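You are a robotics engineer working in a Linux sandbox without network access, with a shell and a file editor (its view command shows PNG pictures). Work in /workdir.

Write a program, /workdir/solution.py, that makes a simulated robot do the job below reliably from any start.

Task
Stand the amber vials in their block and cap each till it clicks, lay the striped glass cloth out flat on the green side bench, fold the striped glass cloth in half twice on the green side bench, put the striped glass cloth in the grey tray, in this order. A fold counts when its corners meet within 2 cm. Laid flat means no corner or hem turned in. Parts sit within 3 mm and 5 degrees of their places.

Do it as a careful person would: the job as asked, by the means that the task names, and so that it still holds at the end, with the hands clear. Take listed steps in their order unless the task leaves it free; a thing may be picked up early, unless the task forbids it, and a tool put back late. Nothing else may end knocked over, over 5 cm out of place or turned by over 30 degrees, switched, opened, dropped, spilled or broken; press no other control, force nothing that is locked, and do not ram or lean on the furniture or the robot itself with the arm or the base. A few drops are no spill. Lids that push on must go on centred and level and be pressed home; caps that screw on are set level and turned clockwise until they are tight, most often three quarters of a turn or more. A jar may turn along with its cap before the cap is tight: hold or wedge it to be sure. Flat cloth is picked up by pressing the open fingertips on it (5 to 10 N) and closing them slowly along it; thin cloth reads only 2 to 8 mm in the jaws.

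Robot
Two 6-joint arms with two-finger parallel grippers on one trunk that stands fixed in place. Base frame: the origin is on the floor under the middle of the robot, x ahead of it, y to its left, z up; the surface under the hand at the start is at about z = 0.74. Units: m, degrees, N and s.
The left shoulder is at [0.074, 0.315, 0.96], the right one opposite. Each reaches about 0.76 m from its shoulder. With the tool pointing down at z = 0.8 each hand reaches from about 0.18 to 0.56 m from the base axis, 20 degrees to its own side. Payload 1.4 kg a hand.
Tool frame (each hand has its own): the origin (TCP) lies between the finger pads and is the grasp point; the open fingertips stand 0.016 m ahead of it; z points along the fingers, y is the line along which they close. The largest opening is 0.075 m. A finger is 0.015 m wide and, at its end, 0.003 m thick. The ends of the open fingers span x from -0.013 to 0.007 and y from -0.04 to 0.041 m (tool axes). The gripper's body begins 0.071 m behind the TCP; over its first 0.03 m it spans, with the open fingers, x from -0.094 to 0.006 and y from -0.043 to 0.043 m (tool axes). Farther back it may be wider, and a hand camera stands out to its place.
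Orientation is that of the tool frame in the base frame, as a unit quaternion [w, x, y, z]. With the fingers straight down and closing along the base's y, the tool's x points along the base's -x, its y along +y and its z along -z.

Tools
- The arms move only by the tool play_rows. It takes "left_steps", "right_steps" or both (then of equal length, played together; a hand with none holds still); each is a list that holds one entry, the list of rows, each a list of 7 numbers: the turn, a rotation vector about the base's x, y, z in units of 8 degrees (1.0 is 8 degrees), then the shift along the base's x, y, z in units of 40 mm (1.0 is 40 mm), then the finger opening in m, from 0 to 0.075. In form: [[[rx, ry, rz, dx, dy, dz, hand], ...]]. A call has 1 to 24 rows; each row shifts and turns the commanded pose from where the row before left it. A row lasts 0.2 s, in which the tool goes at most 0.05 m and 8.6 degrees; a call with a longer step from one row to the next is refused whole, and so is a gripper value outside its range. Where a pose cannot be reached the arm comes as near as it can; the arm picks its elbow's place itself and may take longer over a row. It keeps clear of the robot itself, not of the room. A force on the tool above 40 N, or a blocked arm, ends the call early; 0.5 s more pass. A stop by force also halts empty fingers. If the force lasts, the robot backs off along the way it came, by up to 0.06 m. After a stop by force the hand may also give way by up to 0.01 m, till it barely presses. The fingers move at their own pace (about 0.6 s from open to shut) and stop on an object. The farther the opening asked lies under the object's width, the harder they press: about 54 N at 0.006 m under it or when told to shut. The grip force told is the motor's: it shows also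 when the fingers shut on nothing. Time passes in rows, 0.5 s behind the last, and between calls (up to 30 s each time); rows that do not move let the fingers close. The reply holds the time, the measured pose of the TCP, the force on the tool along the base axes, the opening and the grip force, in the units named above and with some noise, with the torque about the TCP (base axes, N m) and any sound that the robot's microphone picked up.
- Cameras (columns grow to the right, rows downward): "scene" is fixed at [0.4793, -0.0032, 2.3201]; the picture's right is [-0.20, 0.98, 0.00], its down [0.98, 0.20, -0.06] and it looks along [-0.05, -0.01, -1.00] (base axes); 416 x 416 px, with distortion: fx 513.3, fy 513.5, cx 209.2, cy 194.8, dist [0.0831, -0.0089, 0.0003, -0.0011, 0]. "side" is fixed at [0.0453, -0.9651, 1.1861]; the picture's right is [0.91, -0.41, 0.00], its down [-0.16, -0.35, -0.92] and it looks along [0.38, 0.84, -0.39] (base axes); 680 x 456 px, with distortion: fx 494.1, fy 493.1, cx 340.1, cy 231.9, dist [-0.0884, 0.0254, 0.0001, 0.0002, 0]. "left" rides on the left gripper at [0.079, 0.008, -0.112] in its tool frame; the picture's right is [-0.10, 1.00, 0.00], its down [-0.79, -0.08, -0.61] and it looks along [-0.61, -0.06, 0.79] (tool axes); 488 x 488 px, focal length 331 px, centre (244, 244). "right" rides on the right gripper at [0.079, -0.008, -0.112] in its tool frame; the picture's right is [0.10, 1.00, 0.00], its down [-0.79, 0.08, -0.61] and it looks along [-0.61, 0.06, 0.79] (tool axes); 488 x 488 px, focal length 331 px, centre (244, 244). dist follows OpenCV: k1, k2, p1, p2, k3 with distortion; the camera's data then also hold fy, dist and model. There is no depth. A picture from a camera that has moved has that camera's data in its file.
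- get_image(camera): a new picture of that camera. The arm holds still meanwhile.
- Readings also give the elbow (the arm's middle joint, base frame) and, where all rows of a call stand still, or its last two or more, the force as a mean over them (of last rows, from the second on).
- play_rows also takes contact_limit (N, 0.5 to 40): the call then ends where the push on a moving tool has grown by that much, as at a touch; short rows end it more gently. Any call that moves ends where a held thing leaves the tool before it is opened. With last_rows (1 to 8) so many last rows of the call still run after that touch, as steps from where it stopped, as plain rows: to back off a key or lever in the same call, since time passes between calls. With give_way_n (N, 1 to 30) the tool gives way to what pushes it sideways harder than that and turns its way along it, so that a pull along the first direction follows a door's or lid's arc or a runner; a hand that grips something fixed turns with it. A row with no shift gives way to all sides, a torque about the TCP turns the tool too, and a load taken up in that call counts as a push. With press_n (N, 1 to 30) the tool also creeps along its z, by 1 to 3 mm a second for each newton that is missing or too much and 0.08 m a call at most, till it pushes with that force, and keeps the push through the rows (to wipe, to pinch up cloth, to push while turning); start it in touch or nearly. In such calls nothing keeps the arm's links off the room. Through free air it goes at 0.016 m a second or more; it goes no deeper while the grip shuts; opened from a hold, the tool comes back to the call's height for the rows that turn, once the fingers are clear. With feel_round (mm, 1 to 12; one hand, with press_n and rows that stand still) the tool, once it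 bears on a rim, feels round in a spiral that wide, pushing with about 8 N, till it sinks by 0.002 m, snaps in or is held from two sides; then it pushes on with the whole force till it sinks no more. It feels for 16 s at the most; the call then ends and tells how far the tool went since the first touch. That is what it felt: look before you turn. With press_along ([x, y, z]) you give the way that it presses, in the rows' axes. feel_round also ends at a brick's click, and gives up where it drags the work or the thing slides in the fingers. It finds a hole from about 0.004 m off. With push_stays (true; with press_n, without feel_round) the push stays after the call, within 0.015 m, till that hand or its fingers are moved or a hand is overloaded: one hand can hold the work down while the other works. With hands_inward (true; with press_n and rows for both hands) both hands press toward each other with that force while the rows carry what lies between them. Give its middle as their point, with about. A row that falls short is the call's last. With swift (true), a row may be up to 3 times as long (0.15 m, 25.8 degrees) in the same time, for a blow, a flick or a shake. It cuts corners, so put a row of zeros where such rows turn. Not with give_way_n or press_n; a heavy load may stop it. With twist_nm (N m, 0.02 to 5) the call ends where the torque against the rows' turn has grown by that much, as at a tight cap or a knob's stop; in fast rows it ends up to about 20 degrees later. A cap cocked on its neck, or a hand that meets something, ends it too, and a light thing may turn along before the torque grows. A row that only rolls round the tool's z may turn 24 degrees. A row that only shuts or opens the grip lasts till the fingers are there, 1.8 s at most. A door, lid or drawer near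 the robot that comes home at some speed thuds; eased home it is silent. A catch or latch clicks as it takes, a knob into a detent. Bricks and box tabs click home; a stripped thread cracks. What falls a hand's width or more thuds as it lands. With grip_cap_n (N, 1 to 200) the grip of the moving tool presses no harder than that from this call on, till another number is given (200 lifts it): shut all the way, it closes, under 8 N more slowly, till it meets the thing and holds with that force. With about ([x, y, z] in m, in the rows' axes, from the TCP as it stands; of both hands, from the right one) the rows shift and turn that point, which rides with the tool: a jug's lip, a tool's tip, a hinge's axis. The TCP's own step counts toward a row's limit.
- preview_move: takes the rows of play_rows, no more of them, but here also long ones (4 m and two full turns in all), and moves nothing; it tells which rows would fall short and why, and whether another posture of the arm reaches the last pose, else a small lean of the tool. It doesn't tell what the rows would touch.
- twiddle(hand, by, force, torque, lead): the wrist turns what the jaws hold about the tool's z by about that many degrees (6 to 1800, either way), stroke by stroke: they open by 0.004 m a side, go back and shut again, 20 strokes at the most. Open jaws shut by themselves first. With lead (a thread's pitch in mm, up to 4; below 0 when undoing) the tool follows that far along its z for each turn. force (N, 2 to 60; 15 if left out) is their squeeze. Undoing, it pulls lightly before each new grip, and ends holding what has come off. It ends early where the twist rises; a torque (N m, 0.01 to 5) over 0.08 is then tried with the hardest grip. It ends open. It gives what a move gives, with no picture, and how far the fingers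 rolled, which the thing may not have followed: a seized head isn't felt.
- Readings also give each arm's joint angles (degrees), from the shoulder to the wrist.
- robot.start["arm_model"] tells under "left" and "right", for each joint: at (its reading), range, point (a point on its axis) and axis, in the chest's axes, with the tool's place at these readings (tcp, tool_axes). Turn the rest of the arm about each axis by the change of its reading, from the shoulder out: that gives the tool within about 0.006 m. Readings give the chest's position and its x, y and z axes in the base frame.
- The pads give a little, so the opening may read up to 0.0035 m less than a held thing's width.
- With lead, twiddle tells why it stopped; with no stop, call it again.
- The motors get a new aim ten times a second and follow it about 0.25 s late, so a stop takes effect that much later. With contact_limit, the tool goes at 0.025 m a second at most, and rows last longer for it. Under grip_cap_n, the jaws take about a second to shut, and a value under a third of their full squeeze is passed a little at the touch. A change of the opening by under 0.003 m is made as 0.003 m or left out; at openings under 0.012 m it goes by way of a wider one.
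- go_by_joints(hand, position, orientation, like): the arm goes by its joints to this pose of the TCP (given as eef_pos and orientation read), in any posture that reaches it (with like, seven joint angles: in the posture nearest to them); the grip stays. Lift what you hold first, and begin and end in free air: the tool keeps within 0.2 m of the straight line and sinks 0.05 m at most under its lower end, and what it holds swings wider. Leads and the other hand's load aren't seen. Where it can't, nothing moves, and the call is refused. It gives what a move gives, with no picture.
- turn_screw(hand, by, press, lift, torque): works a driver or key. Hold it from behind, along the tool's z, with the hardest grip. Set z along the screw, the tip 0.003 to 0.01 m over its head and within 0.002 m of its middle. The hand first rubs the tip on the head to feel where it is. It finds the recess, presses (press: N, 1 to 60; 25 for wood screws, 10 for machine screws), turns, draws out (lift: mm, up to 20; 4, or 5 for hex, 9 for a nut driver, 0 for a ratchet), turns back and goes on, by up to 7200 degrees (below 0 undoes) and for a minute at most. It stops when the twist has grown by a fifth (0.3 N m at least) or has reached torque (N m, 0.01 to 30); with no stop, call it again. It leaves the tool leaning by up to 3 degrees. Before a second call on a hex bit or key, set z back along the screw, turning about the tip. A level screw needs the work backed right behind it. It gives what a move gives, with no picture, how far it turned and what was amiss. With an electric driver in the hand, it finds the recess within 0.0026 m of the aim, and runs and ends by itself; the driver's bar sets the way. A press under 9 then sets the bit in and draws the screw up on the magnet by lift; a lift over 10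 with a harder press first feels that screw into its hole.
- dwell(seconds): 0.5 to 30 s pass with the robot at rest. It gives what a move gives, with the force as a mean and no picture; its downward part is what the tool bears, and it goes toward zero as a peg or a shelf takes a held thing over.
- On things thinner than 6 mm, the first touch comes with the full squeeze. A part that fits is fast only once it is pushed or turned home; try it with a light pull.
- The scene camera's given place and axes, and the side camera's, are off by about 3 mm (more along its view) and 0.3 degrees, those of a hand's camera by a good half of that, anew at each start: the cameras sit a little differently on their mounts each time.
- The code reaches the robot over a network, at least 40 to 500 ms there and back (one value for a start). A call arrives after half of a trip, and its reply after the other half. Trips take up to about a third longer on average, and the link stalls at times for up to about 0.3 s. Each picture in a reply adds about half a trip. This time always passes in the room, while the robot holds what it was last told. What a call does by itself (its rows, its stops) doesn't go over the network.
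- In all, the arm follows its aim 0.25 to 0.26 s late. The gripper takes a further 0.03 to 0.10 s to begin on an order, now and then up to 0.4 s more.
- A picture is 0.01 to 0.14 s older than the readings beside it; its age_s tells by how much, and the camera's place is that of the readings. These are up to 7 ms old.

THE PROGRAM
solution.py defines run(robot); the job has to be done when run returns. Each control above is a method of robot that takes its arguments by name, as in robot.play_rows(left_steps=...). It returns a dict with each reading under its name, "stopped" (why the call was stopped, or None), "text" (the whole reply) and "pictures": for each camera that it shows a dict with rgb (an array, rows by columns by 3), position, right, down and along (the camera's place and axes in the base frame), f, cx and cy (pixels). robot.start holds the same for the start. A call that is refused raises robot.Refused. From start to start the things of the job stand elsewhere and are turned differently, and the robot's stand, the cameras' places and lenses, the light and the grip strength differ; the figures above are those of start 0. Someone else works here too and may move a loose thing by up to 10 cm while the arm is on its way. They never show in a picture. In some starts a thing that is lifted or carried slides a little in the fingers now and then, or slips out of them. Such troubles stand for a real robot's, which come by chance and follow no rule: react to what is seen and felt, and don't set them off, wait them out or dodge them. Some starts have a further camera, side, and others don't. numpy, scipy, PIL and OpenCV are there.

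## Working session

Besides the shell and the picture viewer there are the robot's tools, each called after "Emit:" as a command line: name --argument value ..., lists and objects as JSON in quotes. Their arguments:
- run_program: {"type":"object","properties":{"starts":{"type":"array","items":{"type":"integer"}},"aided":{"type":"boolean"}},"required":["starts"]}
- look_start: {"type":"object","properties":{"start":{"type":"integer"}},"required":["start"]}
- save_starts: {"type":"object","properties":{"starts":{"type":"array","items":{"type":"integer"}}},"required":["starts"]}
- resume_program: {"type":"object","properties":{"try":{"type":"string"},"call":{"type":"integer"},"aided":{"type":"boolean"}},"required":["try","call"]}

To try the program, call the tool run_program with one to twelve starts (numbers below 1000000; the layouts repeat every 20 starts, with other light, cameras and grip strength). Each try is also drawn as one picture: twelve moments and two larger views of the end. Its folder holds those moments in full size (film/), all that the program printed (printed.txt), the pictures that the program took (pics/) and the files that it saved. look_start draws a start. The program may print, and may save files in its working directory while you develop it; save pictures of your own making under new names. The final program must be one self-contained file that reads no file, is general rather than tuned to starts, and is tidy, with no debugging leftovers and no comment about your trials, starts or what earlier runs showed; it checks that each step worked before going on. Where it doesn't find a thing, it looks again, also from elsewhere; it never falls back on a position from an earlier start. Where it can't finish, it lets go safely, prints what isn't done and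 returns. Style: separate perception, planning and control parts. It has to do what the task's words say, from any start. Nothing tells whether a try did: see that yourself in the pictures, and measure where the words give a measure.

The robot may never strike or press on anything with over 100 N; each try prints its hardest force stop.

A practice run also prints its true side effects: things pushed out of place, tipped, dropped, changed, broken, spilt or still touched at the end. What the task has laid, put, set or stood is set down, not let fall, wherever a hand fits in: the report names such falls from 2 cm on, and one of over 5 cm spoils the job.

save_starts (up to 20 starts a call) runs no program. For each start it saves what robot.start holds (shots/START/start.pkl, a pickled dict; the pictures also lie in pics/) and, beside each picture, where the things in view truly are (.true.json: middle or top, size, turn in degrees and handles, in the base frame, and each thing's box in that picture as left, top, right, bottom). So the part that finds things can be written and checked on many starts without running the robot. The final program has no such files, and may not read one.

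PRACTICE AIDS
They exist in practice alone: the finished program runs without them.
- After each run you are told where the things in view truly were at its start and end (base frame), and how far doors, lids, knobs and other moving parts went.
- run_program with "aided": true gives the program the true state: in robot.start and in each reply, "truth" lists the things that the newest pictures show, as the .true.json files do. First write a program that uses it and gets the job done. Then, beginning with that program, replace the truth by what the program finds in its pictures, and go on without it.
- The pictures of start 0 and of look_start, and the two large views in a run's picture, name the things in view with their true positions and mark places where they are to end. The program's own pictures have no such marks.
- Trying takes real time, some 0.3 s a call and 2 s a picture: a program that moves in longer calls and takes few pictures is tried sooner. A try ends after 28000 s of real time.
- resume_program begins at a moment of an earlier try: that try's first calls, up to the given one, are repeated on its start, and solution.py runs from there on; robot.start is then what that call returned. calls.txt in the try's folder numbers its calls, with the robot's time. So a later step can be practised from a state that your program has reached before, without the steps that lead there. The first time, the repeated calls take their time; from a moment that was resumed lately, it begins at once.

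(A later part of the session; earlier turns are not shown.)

Emit:
run_program --starts '[140,141,142,143,144,145,146,147,149,150,153,158]' --aided true

```text
start 140: the program ran to its end; ended at 641 s after 461 calls; force stops 0; side effects: none; picture: runs/022_start140/film.png
truly, at the start (base frame, m): amber vial middle [0.515, 0.42, 0.766], turned 52.0 degrees; amber vial middle [0.289, 0.198, 0.766], turned 8.0 degrees; amber vial middle [0.665, 0.475, 0.766], turned -99.0 degrees; amber vial middle [0.597, 0.507, 0.766], turned 42.0 degrees; white snap cap middle [0.367, 0.4, 0.746], turned 42.0 degrees; white snap cap middle [0.497, 0.167, 0.746], turned -69.0 degrees; white snap cap middle [0.316, 0.267, 0.746], turned 51.0 degrees; white snap cap middle [0.392, 0.197, 0.746], turned -103.0 degrees; striped glass cloth middle [0.489, -0.044, 0.763], its own corners [[0.587, -0.025, 0.741], [0.57, -0.131, 0.741], [0.483, -0.042, 0.785], [0.416, 0.075, 0.742]], 23% lying open; green side bench top [0.542, 0.01, 0.74], turned -90.0 degrees; grey tray top [0.472, -0.409, 0.744], turned -94.0 degrees; long vial block middle [0.442, 0.38, 0.751], turned -90.0 degrees
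truly, at the end (base frame, m): amber vial middle [0.515, 0.42, 0.766], turned 52.0 degrees; amber vial middle [0.291, 0.253, 0.752], turned 98.0 degrees; amber vial middle [0.665, 0.475, 0.766], turned -99.0 degrees; amber vial middle [0.597, 0.507, 0.766], turned 42.0 degrees; white snap cap middle [0.367, 0.4, 0.746], turned 42.0 degrees; white snap cap middle [0.513, 0.095, 0.746], turned -172.0 degrees; white snap cap middle [0.332, 0.283, 0.746], turned 23.0 degrees; white snap cap middle [0.518, 0.124, 0.746], turned -137.0 degrees; striped glass cloth middle [0.458, -0.272, 0.756], its own corners [[0.257, -0.338, 0.76], [0.547, -0.375, 0.776], [0.442, -0.053, 0.742], [0.418, -0.317, 0.751]], 29% lying open; green side bench top [0.542, 0.01, 0.74], turned -90.0 degrees; long vial block middle [0.442, 0.38, 0.751], turned -90.0 degrees; grey tray middle [0.453, -0.463, 0.755], turned -90.0 degrees

start 141: the program ran to its end; ended at 789 s after 561 calls; force stops 0; side effects: none; picture: runs/022_start141/film.png
truly, at the start (base frame, m): amber vial middle [0.39, 0.589, 0.766], turned -47.0 degrees; amber vial middle [0.596, 0.54, 0.766], turned -127.0 degrees; amber vial middle [0.554, 0.588, 0.766], turned 1.0 degrees; amber vial middle [0.515, 0.471, 0.766], turned -142.0 degrees; white snap cap middle [0.446, 0.196, 0.746], turned 1.0 degrees; white snap cap middle [0.294, 0.512, 0.746], turned -32.0 degrees; white snap cap middle [0.317, 0.378, 0.746], turned 79.0 degrees; white snap cap middle [0.262, 0.36, 0.746], turned 68.0 degrees; striped glass cloth middle [0.484, 0.062, 0.76], its own corners [[0.588, 0.021, 0.741], [0.509, -0.054, 0.762], [0.453, 0.102, 0.785], [0.49, 0.187, 0.741]], 23% lying open; green side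 bench top [0.542, 0.01, 0.74], turned -90.0 degrees; grey tray top [0.496, -0.39, 0.744], turned -80.0 degrees; long vial block middle [0.442, 0.38, 0.751], turned -90.0 degrees
truly, at the end (base frame, m): amber vial middle [0.39, 0.589, 0.766], turned -47.0 degrees; amber vial middle [0.596, 0.54, 0.766], turned -127.0 degrees; amber vial middle [0.554, 0.588, 0.766], turned 1.0 degrees; amber vial middle [0.515, 0.471, 0.766], turned -142.0 degrees; white snap cap middle [0.508, 0.247, 0.746], turned 62.0 degrees; white snap cap middle [0.294, 0.512, 0.746], turned -32.0 degrees; striped glass cloth middle [0.472, 0.032, 0.744], its own corners [[0.626, -0.085, 0.744], [0.499, 0.199, 0.748], [0.532, 0.218, 0.756], [0.634, -0.063, 0.743]], 47% lying open; green side bench top [0.542, 0.01, 0.74], turned -90.0 degrees; grey tray top [0.457, -0.462, 0.744], turned -89.0 degrees; long vial block middle [0.442, 0.38, 0.751], turned -90.0 degrees; grey tray middle [0.457, -0.462, 0.755], turned -89.0 degrees

start 142: the program ran to its end; ended at 738 s after 498 calls; force stops 0; side effects: none; picture: runs/022_start142/film.png
truly, at the start (base frame, m): amber vial middle [0.512, 0.531, 0.766], turned -118.0 degrees; amber vial middle [0.303, 0.291, 0.766], turned -128.0 degrees; amber vial middle [0.478, 0.473, 0.766], turned 55.0 degrees; amber vial middle [0.538, 0.198, 0.766], turned 138.0 degrees; white snap cap middle [0.268, 0.493, 0.746], turned -164.0 degrees; white snap cap middle [0.308, 0.362, 0.746], turned 178.0 degrees; white snap cap middle [0.442, 0.258, 0.746], turned 18.0 degrees; white snap cap middle [0.512, 0.348, 0.746], turned 155.0 degrees; striped glass cloth middle [0.437, -0.021, 0.76], its own corners [[0.548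, -0.038, 0.741], [0.484, -0.122, 0.741], [0.432, -0.01, 0.783], [0.366, 0.124, 0.741]], 26% lying open; green side bench top [0.492, 0.01, 0.74], turned -90.0 degrees; grey tray top [0.461, -0.309, 0.744], turned -107.0 degrees; long vial block middle [0.392, 0.38, 0.751], turned -90.0 degrees; grey tray middle [0.461, -0.309, 0.755], turned -107.0 degrees
truly, at the end (base frame, m): amber vial middle [0.512, 0.531, 0.766], turned -118.0 degrees; amber vial middle [0.303, 0.291, 0.766], turned -128.0 degrees; amber vial middle [0.478, 0.473, 0.766], turned 55.0 degrees; amber vial middle [0.546, 0.271, 0.753], turned -174.0 degrees; white snap cap middle [0.268, 0.493, 0.746], turned -164.0 degrees; white snap cap middle [0.308, 0.362, 0.746], turned 178.0 degrees; white snap cap middle [0.442, 0.258, 0.746], turned 19.0 degrees; white snap cap middle [0.512, 0.348, 0.746], turned 155.0 degrees; striped glass cloth middle [0.476, 0.028, 0.745], its own corners [[0.609, -0.103, 0.746], [0.518, 0.211, 0.744], [0.556, 0.194, 0.75], [0.619, -0.052, 0.755]], 47% lying open; green side bench top [0.492, 0.01, 0.74], turned -90.0 degrees; long vial block middle [0.392, 0.38, 0.751], turned -90.0 degrees; grey tray middle [0.456, -0.464, 0.755], turned -90.0 degrees

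start 143: the program ran to its end; ended at 636 s after 466 calls; force stops 0; side effects: none; picture: runs/022_start143/film.png
truly, at the start (base frame, m): amber vial middle [0.589, 0.37, 0.766], turned -1.0 degrees; amber vial middle [0.299, 0.215, 0.766], turned -170.0 degrees; amber vial middle [0.594, 0.02, 0.766], turned -37.0 degrees; amber vial middle [0.457, 0.054, 0.766], turned -140.0 degrees; white snap cap middle [0.333, 0.09, 0.746], turned -95.0 degrees; white snap cap middle [0.347, 0.157, 0.746], turned 167.0 degrees; white snap cap middle [0.52, 0.288, 0.746], turned -81.0 degrees; white snap cap middle [0.371, 0.25, 0.746], turned 100.0 degrees; striped glass cloth middle [0.508, -0.197, 0.761], its own corners [[0.609, -0.224, 0.741], [0.53, -0.302, 0.758], [0.479, -0.16, 0.791], [0.506, -0.051, 0.746]], 24% lying open; grey tray top [0.476, -0.535, 0.744], turned -71.0 degrees; long vial block middle [0.442, 0.18, 0.751], turned -90.0 degrees; grey tray middle [0.476, -0.535, 0.755], turned -71.0 degrees
truly, at the end (base frame, m): amber vial middle [0.589, 0.37, 0.766], turned -1.0 degrees; amber vial middle [0.284, 0.221, 0.766], turned 169.0 degrees; amber vial middle [0.441, 0.247, 0.752], turned 118.0 degrees; amber vial middle [0.604, 0.052, 0.753], turned -138.0 degrees; white snap cap middle [0.423, 0.08, 0.746], turned -28.0 degrees; white snap cap middle [0.52, 0.288, 0.746], turned -81.0 degrees; white snap cap middle [0.379, 0.256, 0.746], turned 118.0 degrees; striped glass cloth middle [0.437, -0.039, 0.742], its own corners [[0.294, 0.213, 0.741], [0.617, 0.157, 0.741], [0.579, -0.287, 0.753], [0.252, -0.252, 0.747]], 96% lying open; green side bench top [0.542, -0.19, 0.74], turned -90.0 degrees; grey tray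 top [0.476, -0.535, 0.744], turned -71.0 degrees; long vial block middle [0.443, 0.356, 0.751], turned -91.0 degrees
n stations if station], 0.22)
    ~~~~~~~~~~~~^^^^^^^^^^^^^^^^^^^^^^^^^^^^^^^^^^^^^^^^^^^^^^^^^^^^
  File "solution.py", line 1492, in through
    raise Trouble("the hands were stopped: " + stopped)
<run_path>.Trouble: the hands were stopped: left hand out of reach, approached as far as the arm can

start 144: the program ran to its end; ended at 678 s after 468 calls; force stops 0; side effects: none; picture: runs/022_start144/film.png
truly, at the start (base frame, m): amber vial middle [0.343, 0.385, 0.766], turned -177.0 degrees; amber vial middle [0.585, 0.19, 0.766], turned 149.0 degrees; amber vial middle [0.355, 0.505, 0.766], turned -74.0 degrees; amber vial middle [0.368, 0.283, 0.766], turned 83.0 degrees; white snap cap middle [0.422, 0.194, 0.746], turned -39.0 degrees; white snap cap middle [0.353, 0.214, 0.746], turned 129.0 degrees; white snap cap middle [0.435, 0.528, 0.746], turned 178.0 degrees; white snap cap middle [0.635, 0.428, 0.746], turned -114.0 degrees; striped glass cloth middle [0.466, 0.012, 0.761], its own corners [[0.581, -0.015, 0.741], [0.501, -0.1, 0.746], [0.477, 0.011, 0.805], [0.438, 0.166, 0.745]], 25% lying open; green side bench top [0.542, -0.04, 0.74], turned -90.0 degrees; grey tray top [0.43, -0.48, 0.744], turned -91.0 degrees; long vial block middle [0.442, 0.33, 0.751], turned -90.0 degrees
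truly, at the end (base frame, m): amber vial middle [0.343, 0.385, 0.766], turned -177.0 degrees; amber vial middle [0.267, 0.291, 0.753], turned -25.0 degrees; amber vial middle [0.355, 0.505, 0.766], turned -74.0 degrees; amber vial middle [0.308, 0.323, 0.753], turned 88.0 degrees; white snap cap middle [0.392, 0.203, 0.746], turned -40.0 degrees; white snap cap middle [0.311, 0.235, 0.746], turned 135.0 degrees; white snap cap middle [0.435, 0.528, 0.746], turned 178.0 degrees; white snap cap middle [0.635, 0.428, 0.746], turned -114.0 degrees; striped glass cloth middle [0.487, -0.047, 0.75], its own corners [[0.445, -0.181, 0.744], [0.425, 0.098, 0.741], [0.387, 0.101, 0.748], [0.385, -0.189, 0.743]], 38% lying open; green side bench top [0.542, -0.04, 0.74], turned -90.0 degrees; grey tray top [0.427, -0.469, 0.744], turned -93.0 degrees; long vial block middle [0.442, 0.33, 0.751], turned -90.0 degrees; grey tray middle [0.427, -0.469, 0.755], turned -93.0 degrees

start 145: the program ran to its end; ended at 625 s after 425 calls; force stops 0; side effects: none; picture: runs/022_start145/film.png
truly, at the start (base frame, m): amber vial middle [0.258, 0.205, 0.766], turned -9.0 degrees; amber vial middle [0.273, 0.491, 0.766], turned -31.0 degrees; amber vial middle [0.413, 0.296, 0.766], turned -133.0 degrees; amber vial middle [0.57, 0.171, 0.766], turned 60.0 degrees; white snap cap middle [0.489, 0.101, 0.746], turned 49.0 degrees; white snap cap middle [0.411, 0.352, 0.746], turned 86.0 degrees; white snap cap middle [0.316, 0.122, 0.746], turned 114.0 degrees; white snap cap middle [0.25, 0.27, 0.746], turned -152.0 degrees; striped glass cloth middle [0.382, -0.09, 0.762], its own corners [[0.491, -0.076, 0.741], [0.468, -0.182, 0.741], [0.373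, -0.079, 0.777], [0.285, 0.022, 0.741]], 28% lying open; grey tray top [0.391, -0.409, 0.744], turned -105.0 degrees; long vial block middle [0.342, 0.28, 0.751], turned -90.0 degrees; grey tray middle [0.391, -0.409, 0.755], turned -105.0 degrees
truly, at the end (base frame, m): amber vial middle [0.258, 0.205, 0.766], turned -9.0 degrees; amber vial middle [0.273, 0.491, 0.766], turned -31.0 degrees; amber vial middle [0.413, 0.296, 0.766], turned -133.0 degrees; amber vial middle [0.672, 0.202, 0.753], turned -130.0 degrees; white snap cap middle [0.463, -0.023, 0.746], turned 76.0 degrees; white snap cap middle [0.411, 0.352, 0.746], turned 86.0 degrees; white snap cap middle [0.495, -0.025, 0.746], turned -117.0 degrees; white snap cap middle [0.25, 0.27, 0.746], turned -152.0 degrees; striped glass cloth middle [0.482, -0.165, 0.753], its own corners [[0.567, -0.082, 0.742], [0.566, -0.086, 0.741], [0.515, -0.126, 0.741], [0.53, -0.059, 0.752]], 21% lying open; green side bench top [0.442, -0.09, 0.74], turned -90.0 degrees; long vial block middle [0.34, 0.356, 0.751], turned -91.0 degrees; grey tray middle [0.447, -0.465, 0.755], turned -91.0 degrees

start 146: the program ran to its end; ended at 816 s after 539 calls; force stops 0; side effects: none; picture: runs/022_start146/film.png
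truly, at the start (base frame, m): amber vial middle [0.404, 0.37, 0.766], turned 63.0 degrees; amber vial middle [0.602, 0.161, 0.766], turned -163.0 degrees; amber vial middle [0.351, 0.264, 0.766], turned -37.0 degrees; amber vial middle [0.685, 0.243, 0.766], turned 32.0 degrees; white snap cap middle [0.484, 0.112, 0.746], turned 130.0 degrees; white snap cap middle [0.652, 0.122, 0.746], turned -30.0 degrees; white snap cap middle [0.602, 0.332, 0.746], turned 6.0 degrees; white snap cap middle [0.401, 0.43, 0.746], turned -67.0 degrees; striped glass cloth middle [0.552, -0.146, 0.759], its own corners [[0.655, -0.107, 0.741], [0.653, -0.216, 0.741], [0.506, -0.116, 0.757], [0.436, -0.028, 0.742]], 26% lying open; green side bench top [0.592, -0.09, 0.74], turned -90.0 degrees; grey tray top [0.511, -0.412, 0.744], turned -64.0 degrees; long vial block middle [0.492, 0.28, 0.751], turned -90.0 degrees; grey tray middle [0.511, -0.412, 0.755], turned -64.0 degrees
truly, at the end (base frame, m): amber vial middle [0.404, 0.37, 0.766], turned 63.0 degrees; amber vial middle [0.711, 0.154, 0.753], turned 65.0 degrees; amber vial middle [0.342, 0.282, 0.766], turned -28.0 degrees; amber vial middle [0.685, 0.243, 0.766], turned 32.0 degrees; white snap cap middle [0.409, 0.018, 0.746], turned 160.0 degrees; white snap cap middle [0.704, 0.088, 0.746], turned -78.0 degrees; white snap cap middle [0.602, 0.332, 0.746], turned 6.0 degrees; white snap cap middle [0.401, 0.43, 0.746], turned -67.0 degrees; striped glass cloth middle [0.48, -0.352, 0.755], its own corners [[0.383, -0.197, 0.741], [0.486, -0.278, 0.741], [0.543, -0.334, 0.751], [0.59, -0.344, 0.759]], 27% lying open; green side bench top [0.592, -0.09, 0.74], turned -90.0 degrees; grey tray top [0.504,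 -0.415, 0.744], turned -66.0 degrees; grey tray middle [0.504, -0.415, 0.755], turned -66.0 degrees; long vial block middle [0.491, 0.283, 0.751], turned -90.0 degrees

start 147: the program ran to its end; ended at 1333 s after 851 calls; force stops 1, the hardest at 56 N; side effects: amber vial1 on the floor; glass cloth on the floor; picture: runs/022_start147/film.png
truly, at the start (base frame, m): amber vial middle [0.541, 0.066, 0.766], turned -22.0 degrees; amber vial middle [0.47, 0.073, 0.766], turned -141.0 degrees; amber vial middle [0.579, 0.162, 0.766], turned -103.0 degrees; amber vial middle [0.532, 0.317, 0.766], turned 67.0 degrees; white snap cap middle [0.303, 0.295, 0.746], turned -77.0 degrees; white snap cap middle [0.304, 0.354, 0.746], turned 104.0 degrees; white snap cap middle [0.507, 0.418, 0.746], turned -124.0 degrees; white snap cap middle [0.314, 0.163, 0.746], turned -4.0 degrees; striped glass cloth middle [0.376, -0.227, 0.762], its own corners [[0.482, -0.216, 0.741], [0.461, -0.315, 0.747], [0.358, -0.245, 0.778], [0.328, -0.105, 0.741]], 24% lying open; green side bench top [0.492, -0.14, 0.74], turned -90.0 degrees; grey tray top [0.432, -0.514, 0.744], turned -74.0 degrees; long vial block middle [0.392, 0.23, 0.751], turned -90.0 degrees
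truly, at the end (base frame, m): amber vial middle [0.654, 0.237, 0.766], turned 20.0 degrees; amber vial middle [0.133, 0.235, 0.02], turned 68.0 degrees; amber vial middle [0.579, 0.162, 0.766], turned -103.0 degrees; amber vial middle [0.532, 0.317, 0.766], turned 67.0 degrees; white snap cap middle [0.28, 0.34, 0.746], turned -174.0 degrees; white snap cap middle [0.309, 0.348, 0.746], turned 101.0 degrees; white snap cap middle [0.507, 0.418, 0.746], turned -124.0 degrees; white snap cap middle [0.249, -0.022, 0.746], turned -180.0 degrees; striped glass cloth middle [0.176, 0.253, 0.023], its own corners [[0.101, 0.287, 0.001], [0.162, 0.266, 0.001], [0.263, 0.406, 0.035], [0.168, 0.256, 0.04]], 25% lying open; green side bench top [0.492, -0.14, 0.74], turned -90.0 degrees; grey tray top [0.427, -0.518, 0.744], turned -73.0 degrees; long vial block middle [0.392, 0.355, 0.751], turned -91.0 degrees
 recent call last):
  File "solution.py", line 2333, in run
    try: go(R)
         ~~^^^
  File "solution.py", line 2418, in go
    q=Quad(C.look())
           ~~~~~~^^
  File "solution.py", line 2108, in look
    raise Trouble("the cloth was not found")
<run_path>.Trouble: the cloth was not found

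start 149: the program ran to its end; ended at 802 s after 541 calls; force stops 0; side effects: none; picture: runs/022_start149/film.png
truly, at the start (base frame, m): amber vial middle [0.523, 0.394, 0.766], turned 145.0 degrees; amber vial middle [0.408, 0.372, 0.766], turned 6.0 degrees; amber vial middle [0.633, 0.032, 0.766], turned 15.0 degrees; amber vial middle [0.244, 0.224, 0.766], turned 166.0 degrees; white snap cap middle [0.333, 0.451, 0.746], turned 93.0 degrees; white snap cap middle [0.492, 0.165, 0.746], turned 51.0 degrees; white snap cap middle [0.295, 0.215, 0.746], turned -14.0 degrees; white snap cap middle [0.605, 0.186, 0.746], turned -94.0 degrees; striped glass cloth middle [0.403, -0.215, 0.763], its own corners [[0.511, -0.236, 0.741], [0.452, -0.331, 0.741], [0.393, -0.2, 0.781], [0.354, -0.07, 0.741]], 25% lying open; green side bench top [0.492, -0.14, 0.74], turned -90.0 degrees; grey tray top [0.505, -0.545, 0.744], turned -94.0 degrees; long vial block middle [0.392, 0.23, 0.751], turned -90.0 degrees
truly, at the end (base frame, m): amber vial middle [0.523, 0.394, 0.766], turned 145.0 degrees; amber vial middle [0.409, 0.45, 0.766], turned 10.0 degrees; amber vial middle [0.487, -0.002, 0.753], turned 73.0 degrees; amber vial middle [0.244, 0.223, 0.766], turned 166.0 degrees; white snap cap middle [0.333, 0.451, 0.746], turned 93.0 degrees; white snap cap middle [0.44, -0.014, 0.746], turned 50.0 degrees; white snap cap middle [0.299, 0.235, 0.746], turned 11.0 degrees; white snap cap middle [0.608, 0.21, 0.746], turned -116.0 degrees; striped glass cloth middle [0.507, -0.585, 0.752], its own corners [[0.639, -0.565, 0.748], [0.609, -0.536, 0.764], [0.651, -0.55, 0.746], [0.568, -0.517, 0.75]], 24% lying open; green side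 bench top [0.492, -0.14, 0.74], turned -90.0 degrees; grey tray top [0.505, -0.545, 0.744], turned -94.0 degrees; long vial block middle [0.392, 0.231, 0.751], turned -90.0 degrees; grey tray middle [0.505, -0.545, 0.755], turned -94.0 degrees

start 150: the program ran to its end; ended at 402 s after 284 calls; force stops 0; side effects: none; picture: runs/022_start150/film.png
truly, at the start (base frame, m): amber vial middle [0.547, 0.601, 0.766], turned 95.0 degrees; amber vial middle [0.438, 0.768, 0.766], turned -45.0 degrees; amber vial middle [0.282, 0.803, 0.766], turned 100.0 degrees; amber vial middle [0.566, 0.736, 0.766], turned -168.0 degrees; white snap cap middle [0.317, 0.576, 0.746], turned -165.0 degrees; white snap cap middle [0.291, 0.678, 0.746], turned -72.0 degrees; white snap cap middle [0.506, 0.534, 0.746], turned -97.0 degrees; white snap cap middle [0.394, 0.395, 0.746], turned -45.0 degrees; striped glass cloth middle [0.405, 0.214, 0.762], its own corners [[0.516, 0.213, 0.741], [0.479, 0.123, 0.741], [0.381, 0.224, 0.754], [0.354, 0.362, 0.743]], 25% lying open; green side bench top [0.492, 0.26, 0.74], turned -90.0 degrees; grey tray top [0.52, -0.15, 0.744], turned -116.0 degrees; long vial block middle [0.392, 0.63, 0.751], turned -90.0 degrees; grey tray middle [0.52, -0.15, 0.755], turned -116.0 degrees
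truly, at the end (base frame, m): amber vial middle [0.547, 0.601, 0.766], turned 95.0 degrees; amber vial middle [0.438, 0.768, 0.766], turned -45.0 degrees; amber vial middle [0.282, 0.803, 0.766], turned 100.0 degrees; amber vial middle [0.566, 0.736, 0.766], turned -168.0 degrees; white snap cap middle [0.317, 0.576, 0.746], turned -165.0 degrees; white snap cap middle [0.291, 0.678, 0.746], turned -72.0 degrees; white snap cap middle [0.506, 0.534, 0.746], turned -97.0 degrees; white snap cap middle [0.394, 0.395, 0.746], turned -45.0 degrees; striped glass cloth middle [0.501, -0.192, 0.75], its own corners [[0.443, -0.076, 0.745], [0.45, -0.074, 0.748], [0.464, -0.066, 0.745], [0.447, -0.077, 0.746]], 26% lying open; green side bench top [0.492, 0.26, 0.74], turned -90.0 degrees; grey tray top [0.518, -0.156, 0.744], turned -116.0 degrees; long vial block middle [0.392, 0.63, 0.751], turned -90.0 degrees; blue box middle [0.142, -0.785, 0.767], turned -90.0 degrees

start 153: the program ran to its end; ended at 643 s after 444 calls; force stops 0; side effects: none; picture: runs/022_start153/film.png
truly, at the start (base frame, m): amber vial middle [0.349, -0.102, 0.766], turned 133.0 degrees; amber vial middle [0.43, 0.275, 0.766], turned -140.0 degrees; amber vial middle [0.646, 0.044, 0.766], turned 18.0 degrees; amber vial middle [0.555, 0.194, 0.766], turned 116.0 degrees; white snap cap middle [0.699, 0.242, 0.746], turned 57.0 degrees; white snap cap middle [0.351, -0.012, 0.746], turned 128.0 degrees; white snap cap middle [0.337, 0.348, 0.746], turned -16.0 degrees; white snap cap middle [0.367, 0.141, 0.746], turned -171.0 degrees; striped glass cloth middle [0.476, -0.306, 0.76], its own corners [[0.587, -0.305, 0.741], [0.534, -0.406, 0.741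], [0.44, -0.28, 0.787], [0.419, -0.162, 0.746]], 25% lying open; green side bench top [0.592, -0.24, 0.74], turned -90.0 degrees; grey tray top [0.621, -0.606, 0.744], turned -111.0 degrees; long vial block middle [0.492, 0.13, 0.751], turned -90.0 degrees
truly, at the end (base frame, m): amber vial middle [0.46, -0.239, 0.753], turned -116.0 degrees; amber vial middle [0.548, 0.198, 0.766], turned 100.0 degrees; white snap cap middle [0.699, 0.242, 0.746], turned 57.0 degrees; white snap cap middle [0.459, -0.014, 0.746], turned 169.0 degrees; white snap cap middle [0.337, 0.348, 0.746], turned -16.0 degrees; striped glass cloth middle [0.507, -0.042, 0.743], its own corners [[0.355, 0.19, 0.754], [0.663, 0.148, 0.741], [0.611, -0.181, 0.748], [0.342, -0.164, 0.747]], 81% lying open; green side bench top [0.592, -0.24, 0.74], turned -90.0 degrees; grey tray top [0.475, -0.598, 0.744], turned -90.0 degrees; long vial block middle [0.49, 0.354, 0.751], turned -91.0 degrees

start 158: the program ran to its end; ended at 656 s after 364 calls; force stops 0; side effects: none; picture: runs/022_start158/film.png
truly, at the start (base frame, m): amber vial middle [0.415, 0.571, 0.766], turned -3.0 degrees; amber vial middle [0.334, 0.459, 0.766], turned 7.0 degrees; amber vial middle [0.418, 0.4, 0.766], turned 104.0 degrees; amber vial middle [0.485, 0.53, 0.766], turned -175.0 degrees; white snap cap middle [0.326, 0.281, 0.746], turned -18.0 degrees; white snap cap middle [0.351, 0.355, 0.746], turned 41.0 degrees; white snap cap middle [0.385, 0.458, 0.746], turned -88.0 degrees; white snap cap middle [0.616, 0.37, 0.746], turned 100.0 degrees; striped glass cloth middle [0.52, 0.01, 0.762], its own corners [[0.621, 0.027, 0.741], [0.6, -0.076, 0.746], [0.477,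 0.024, 0.754], [0.429, 0.136, 0.745]], 27% lying open; green side bench top [0.592, 0.01, 0.74], turned -90.0 degrees; grey tray top [0.558, -0.298, 0.744], turned -90.0 degrees; long vial block middle [0.492, 0.38, 0.751], turned -90.0 degrees
truly, at the end (base frame, m): amber vial middle [0.415, 0.571, 0.766], turned -3.0 degrees; amber vial middle [0.334, 0.459, 0.766], turned 7.0 degrees; amber vial middle [0.418, 0.4, 0.766], turned 104.0 degrees; amber vial middle [0.485, 0.53, 0.766], turned -175.0 degrees; white snap cap middle [0.326, 0.281, 0.746], turned -18.0 degrees; white snap cap middle [0.351, 0.355, 0.746], turned 41.0 degrees; white snap cap middle [0.385, 0.458, 0.746], turned -88.0 degrees; white snap cap middle [0.616, 0.37, 0.746], turned 100.0 degrees; striped glass cloth middle [0.568, -0.236, 0.756], its own corners [[0.588, -0.106, 0.741], [0.564, -0.096, 0.746], [0.69, -0.218, 0.749], [0.614, -0.239, 0.745]], 26% lying open; green side bench top [0.592, 0.01, 0.74], turned -90.0 degrees; grey tray top [0.556, -0.305, 0.744], turned -90.0 degrees; long vial block middle [0.492, 0.38, 0.751], turned -90.0 degrees
```

```bash
cd /workdir; ls; ls src dev; wc -l src/*
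```

```text
__pycache__
dev
pics
runs
shots
solution.py
src
src_018
src_020
start0
dev:
alt.py
cal.pkl
cal.py
cal_true.pkl
crop.py
dry.py
e1.py
e10.py
e11.py
e12.py
e13.py
e14.py
e15.py
e16.py
e2.py
e3.py
e4.py
e5.py
e6.py
e7.py
e8.py
e9.py
ed.py
k0.py
keep.py
ld.py
lib.py
looks.py
looks_018.pkl
m0.png
m1.png
m2.png
m3.png
m4.png
maps.py
maps_020.pkl
mk.sh
mo.py
mont.py
old_ctrl.py
pic.py
pnp.pkl
rp.py
sheet.py
sides.py
spheres.pkl
t_b.py
t_b2.py
t_c.py
t_clear.py
t_col.py
t_cor.py
t_cor2.py
t_cross.py
t_cross2.py
t_cross3.py
t_d.py
t_diag.py
t_e.py
t_edge.py
t_f.py
t_fit.py
t_g.py
t_g2.py
t_h.py
t_hang.py
t_heap.py
t_hung.py
t_j.py
t_k.py
t_k2.py
t_lag.py
t_lay.py
t_lay2.py
t_look.py
t_m.py
t_map.py
t_o.py
t_p.py
t_pair.py
t_pair2.py
t_pnp.py
t_pol.py
t_pol2.py
t_probe.py
t_probe2.py
t_probe3.py
t_probe4.py
t_probe5.py
t_r2.py
t_room.py
t_s.py
t_seam.py
t_seam2.py
t_seam3.py
t_seam4.py
t_stiff.py
t_str.py
t_tail.py
t_tip.py
t_v.py
t_v2.py
t_w.py
t_z.py
t_z2.py
tickets
v.png
x_cloth.py
x_core.py
x_log.py

src:
a_geom.py
b_cam.py
b_survey.py
b_things.py
b_ucloth.py
c_plan.py
c_uplan.py
d_ctrl.py
d_ucloth.py
e_job.py
e_ucloth.py
   210 src/a_geom.py
   165 src/b_cam.py
   220 src/b_survey.py
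   146 src/b_things.py
   207 src/b_ucloth.py
   152 src/c_plan.py
   201 src/c_uplan.py
   165 src/d_ctrl.py
   115 src/d_ucloth.py
   373 src/e_job.py
   339 src/e_ucloth.py
  2293 total
```

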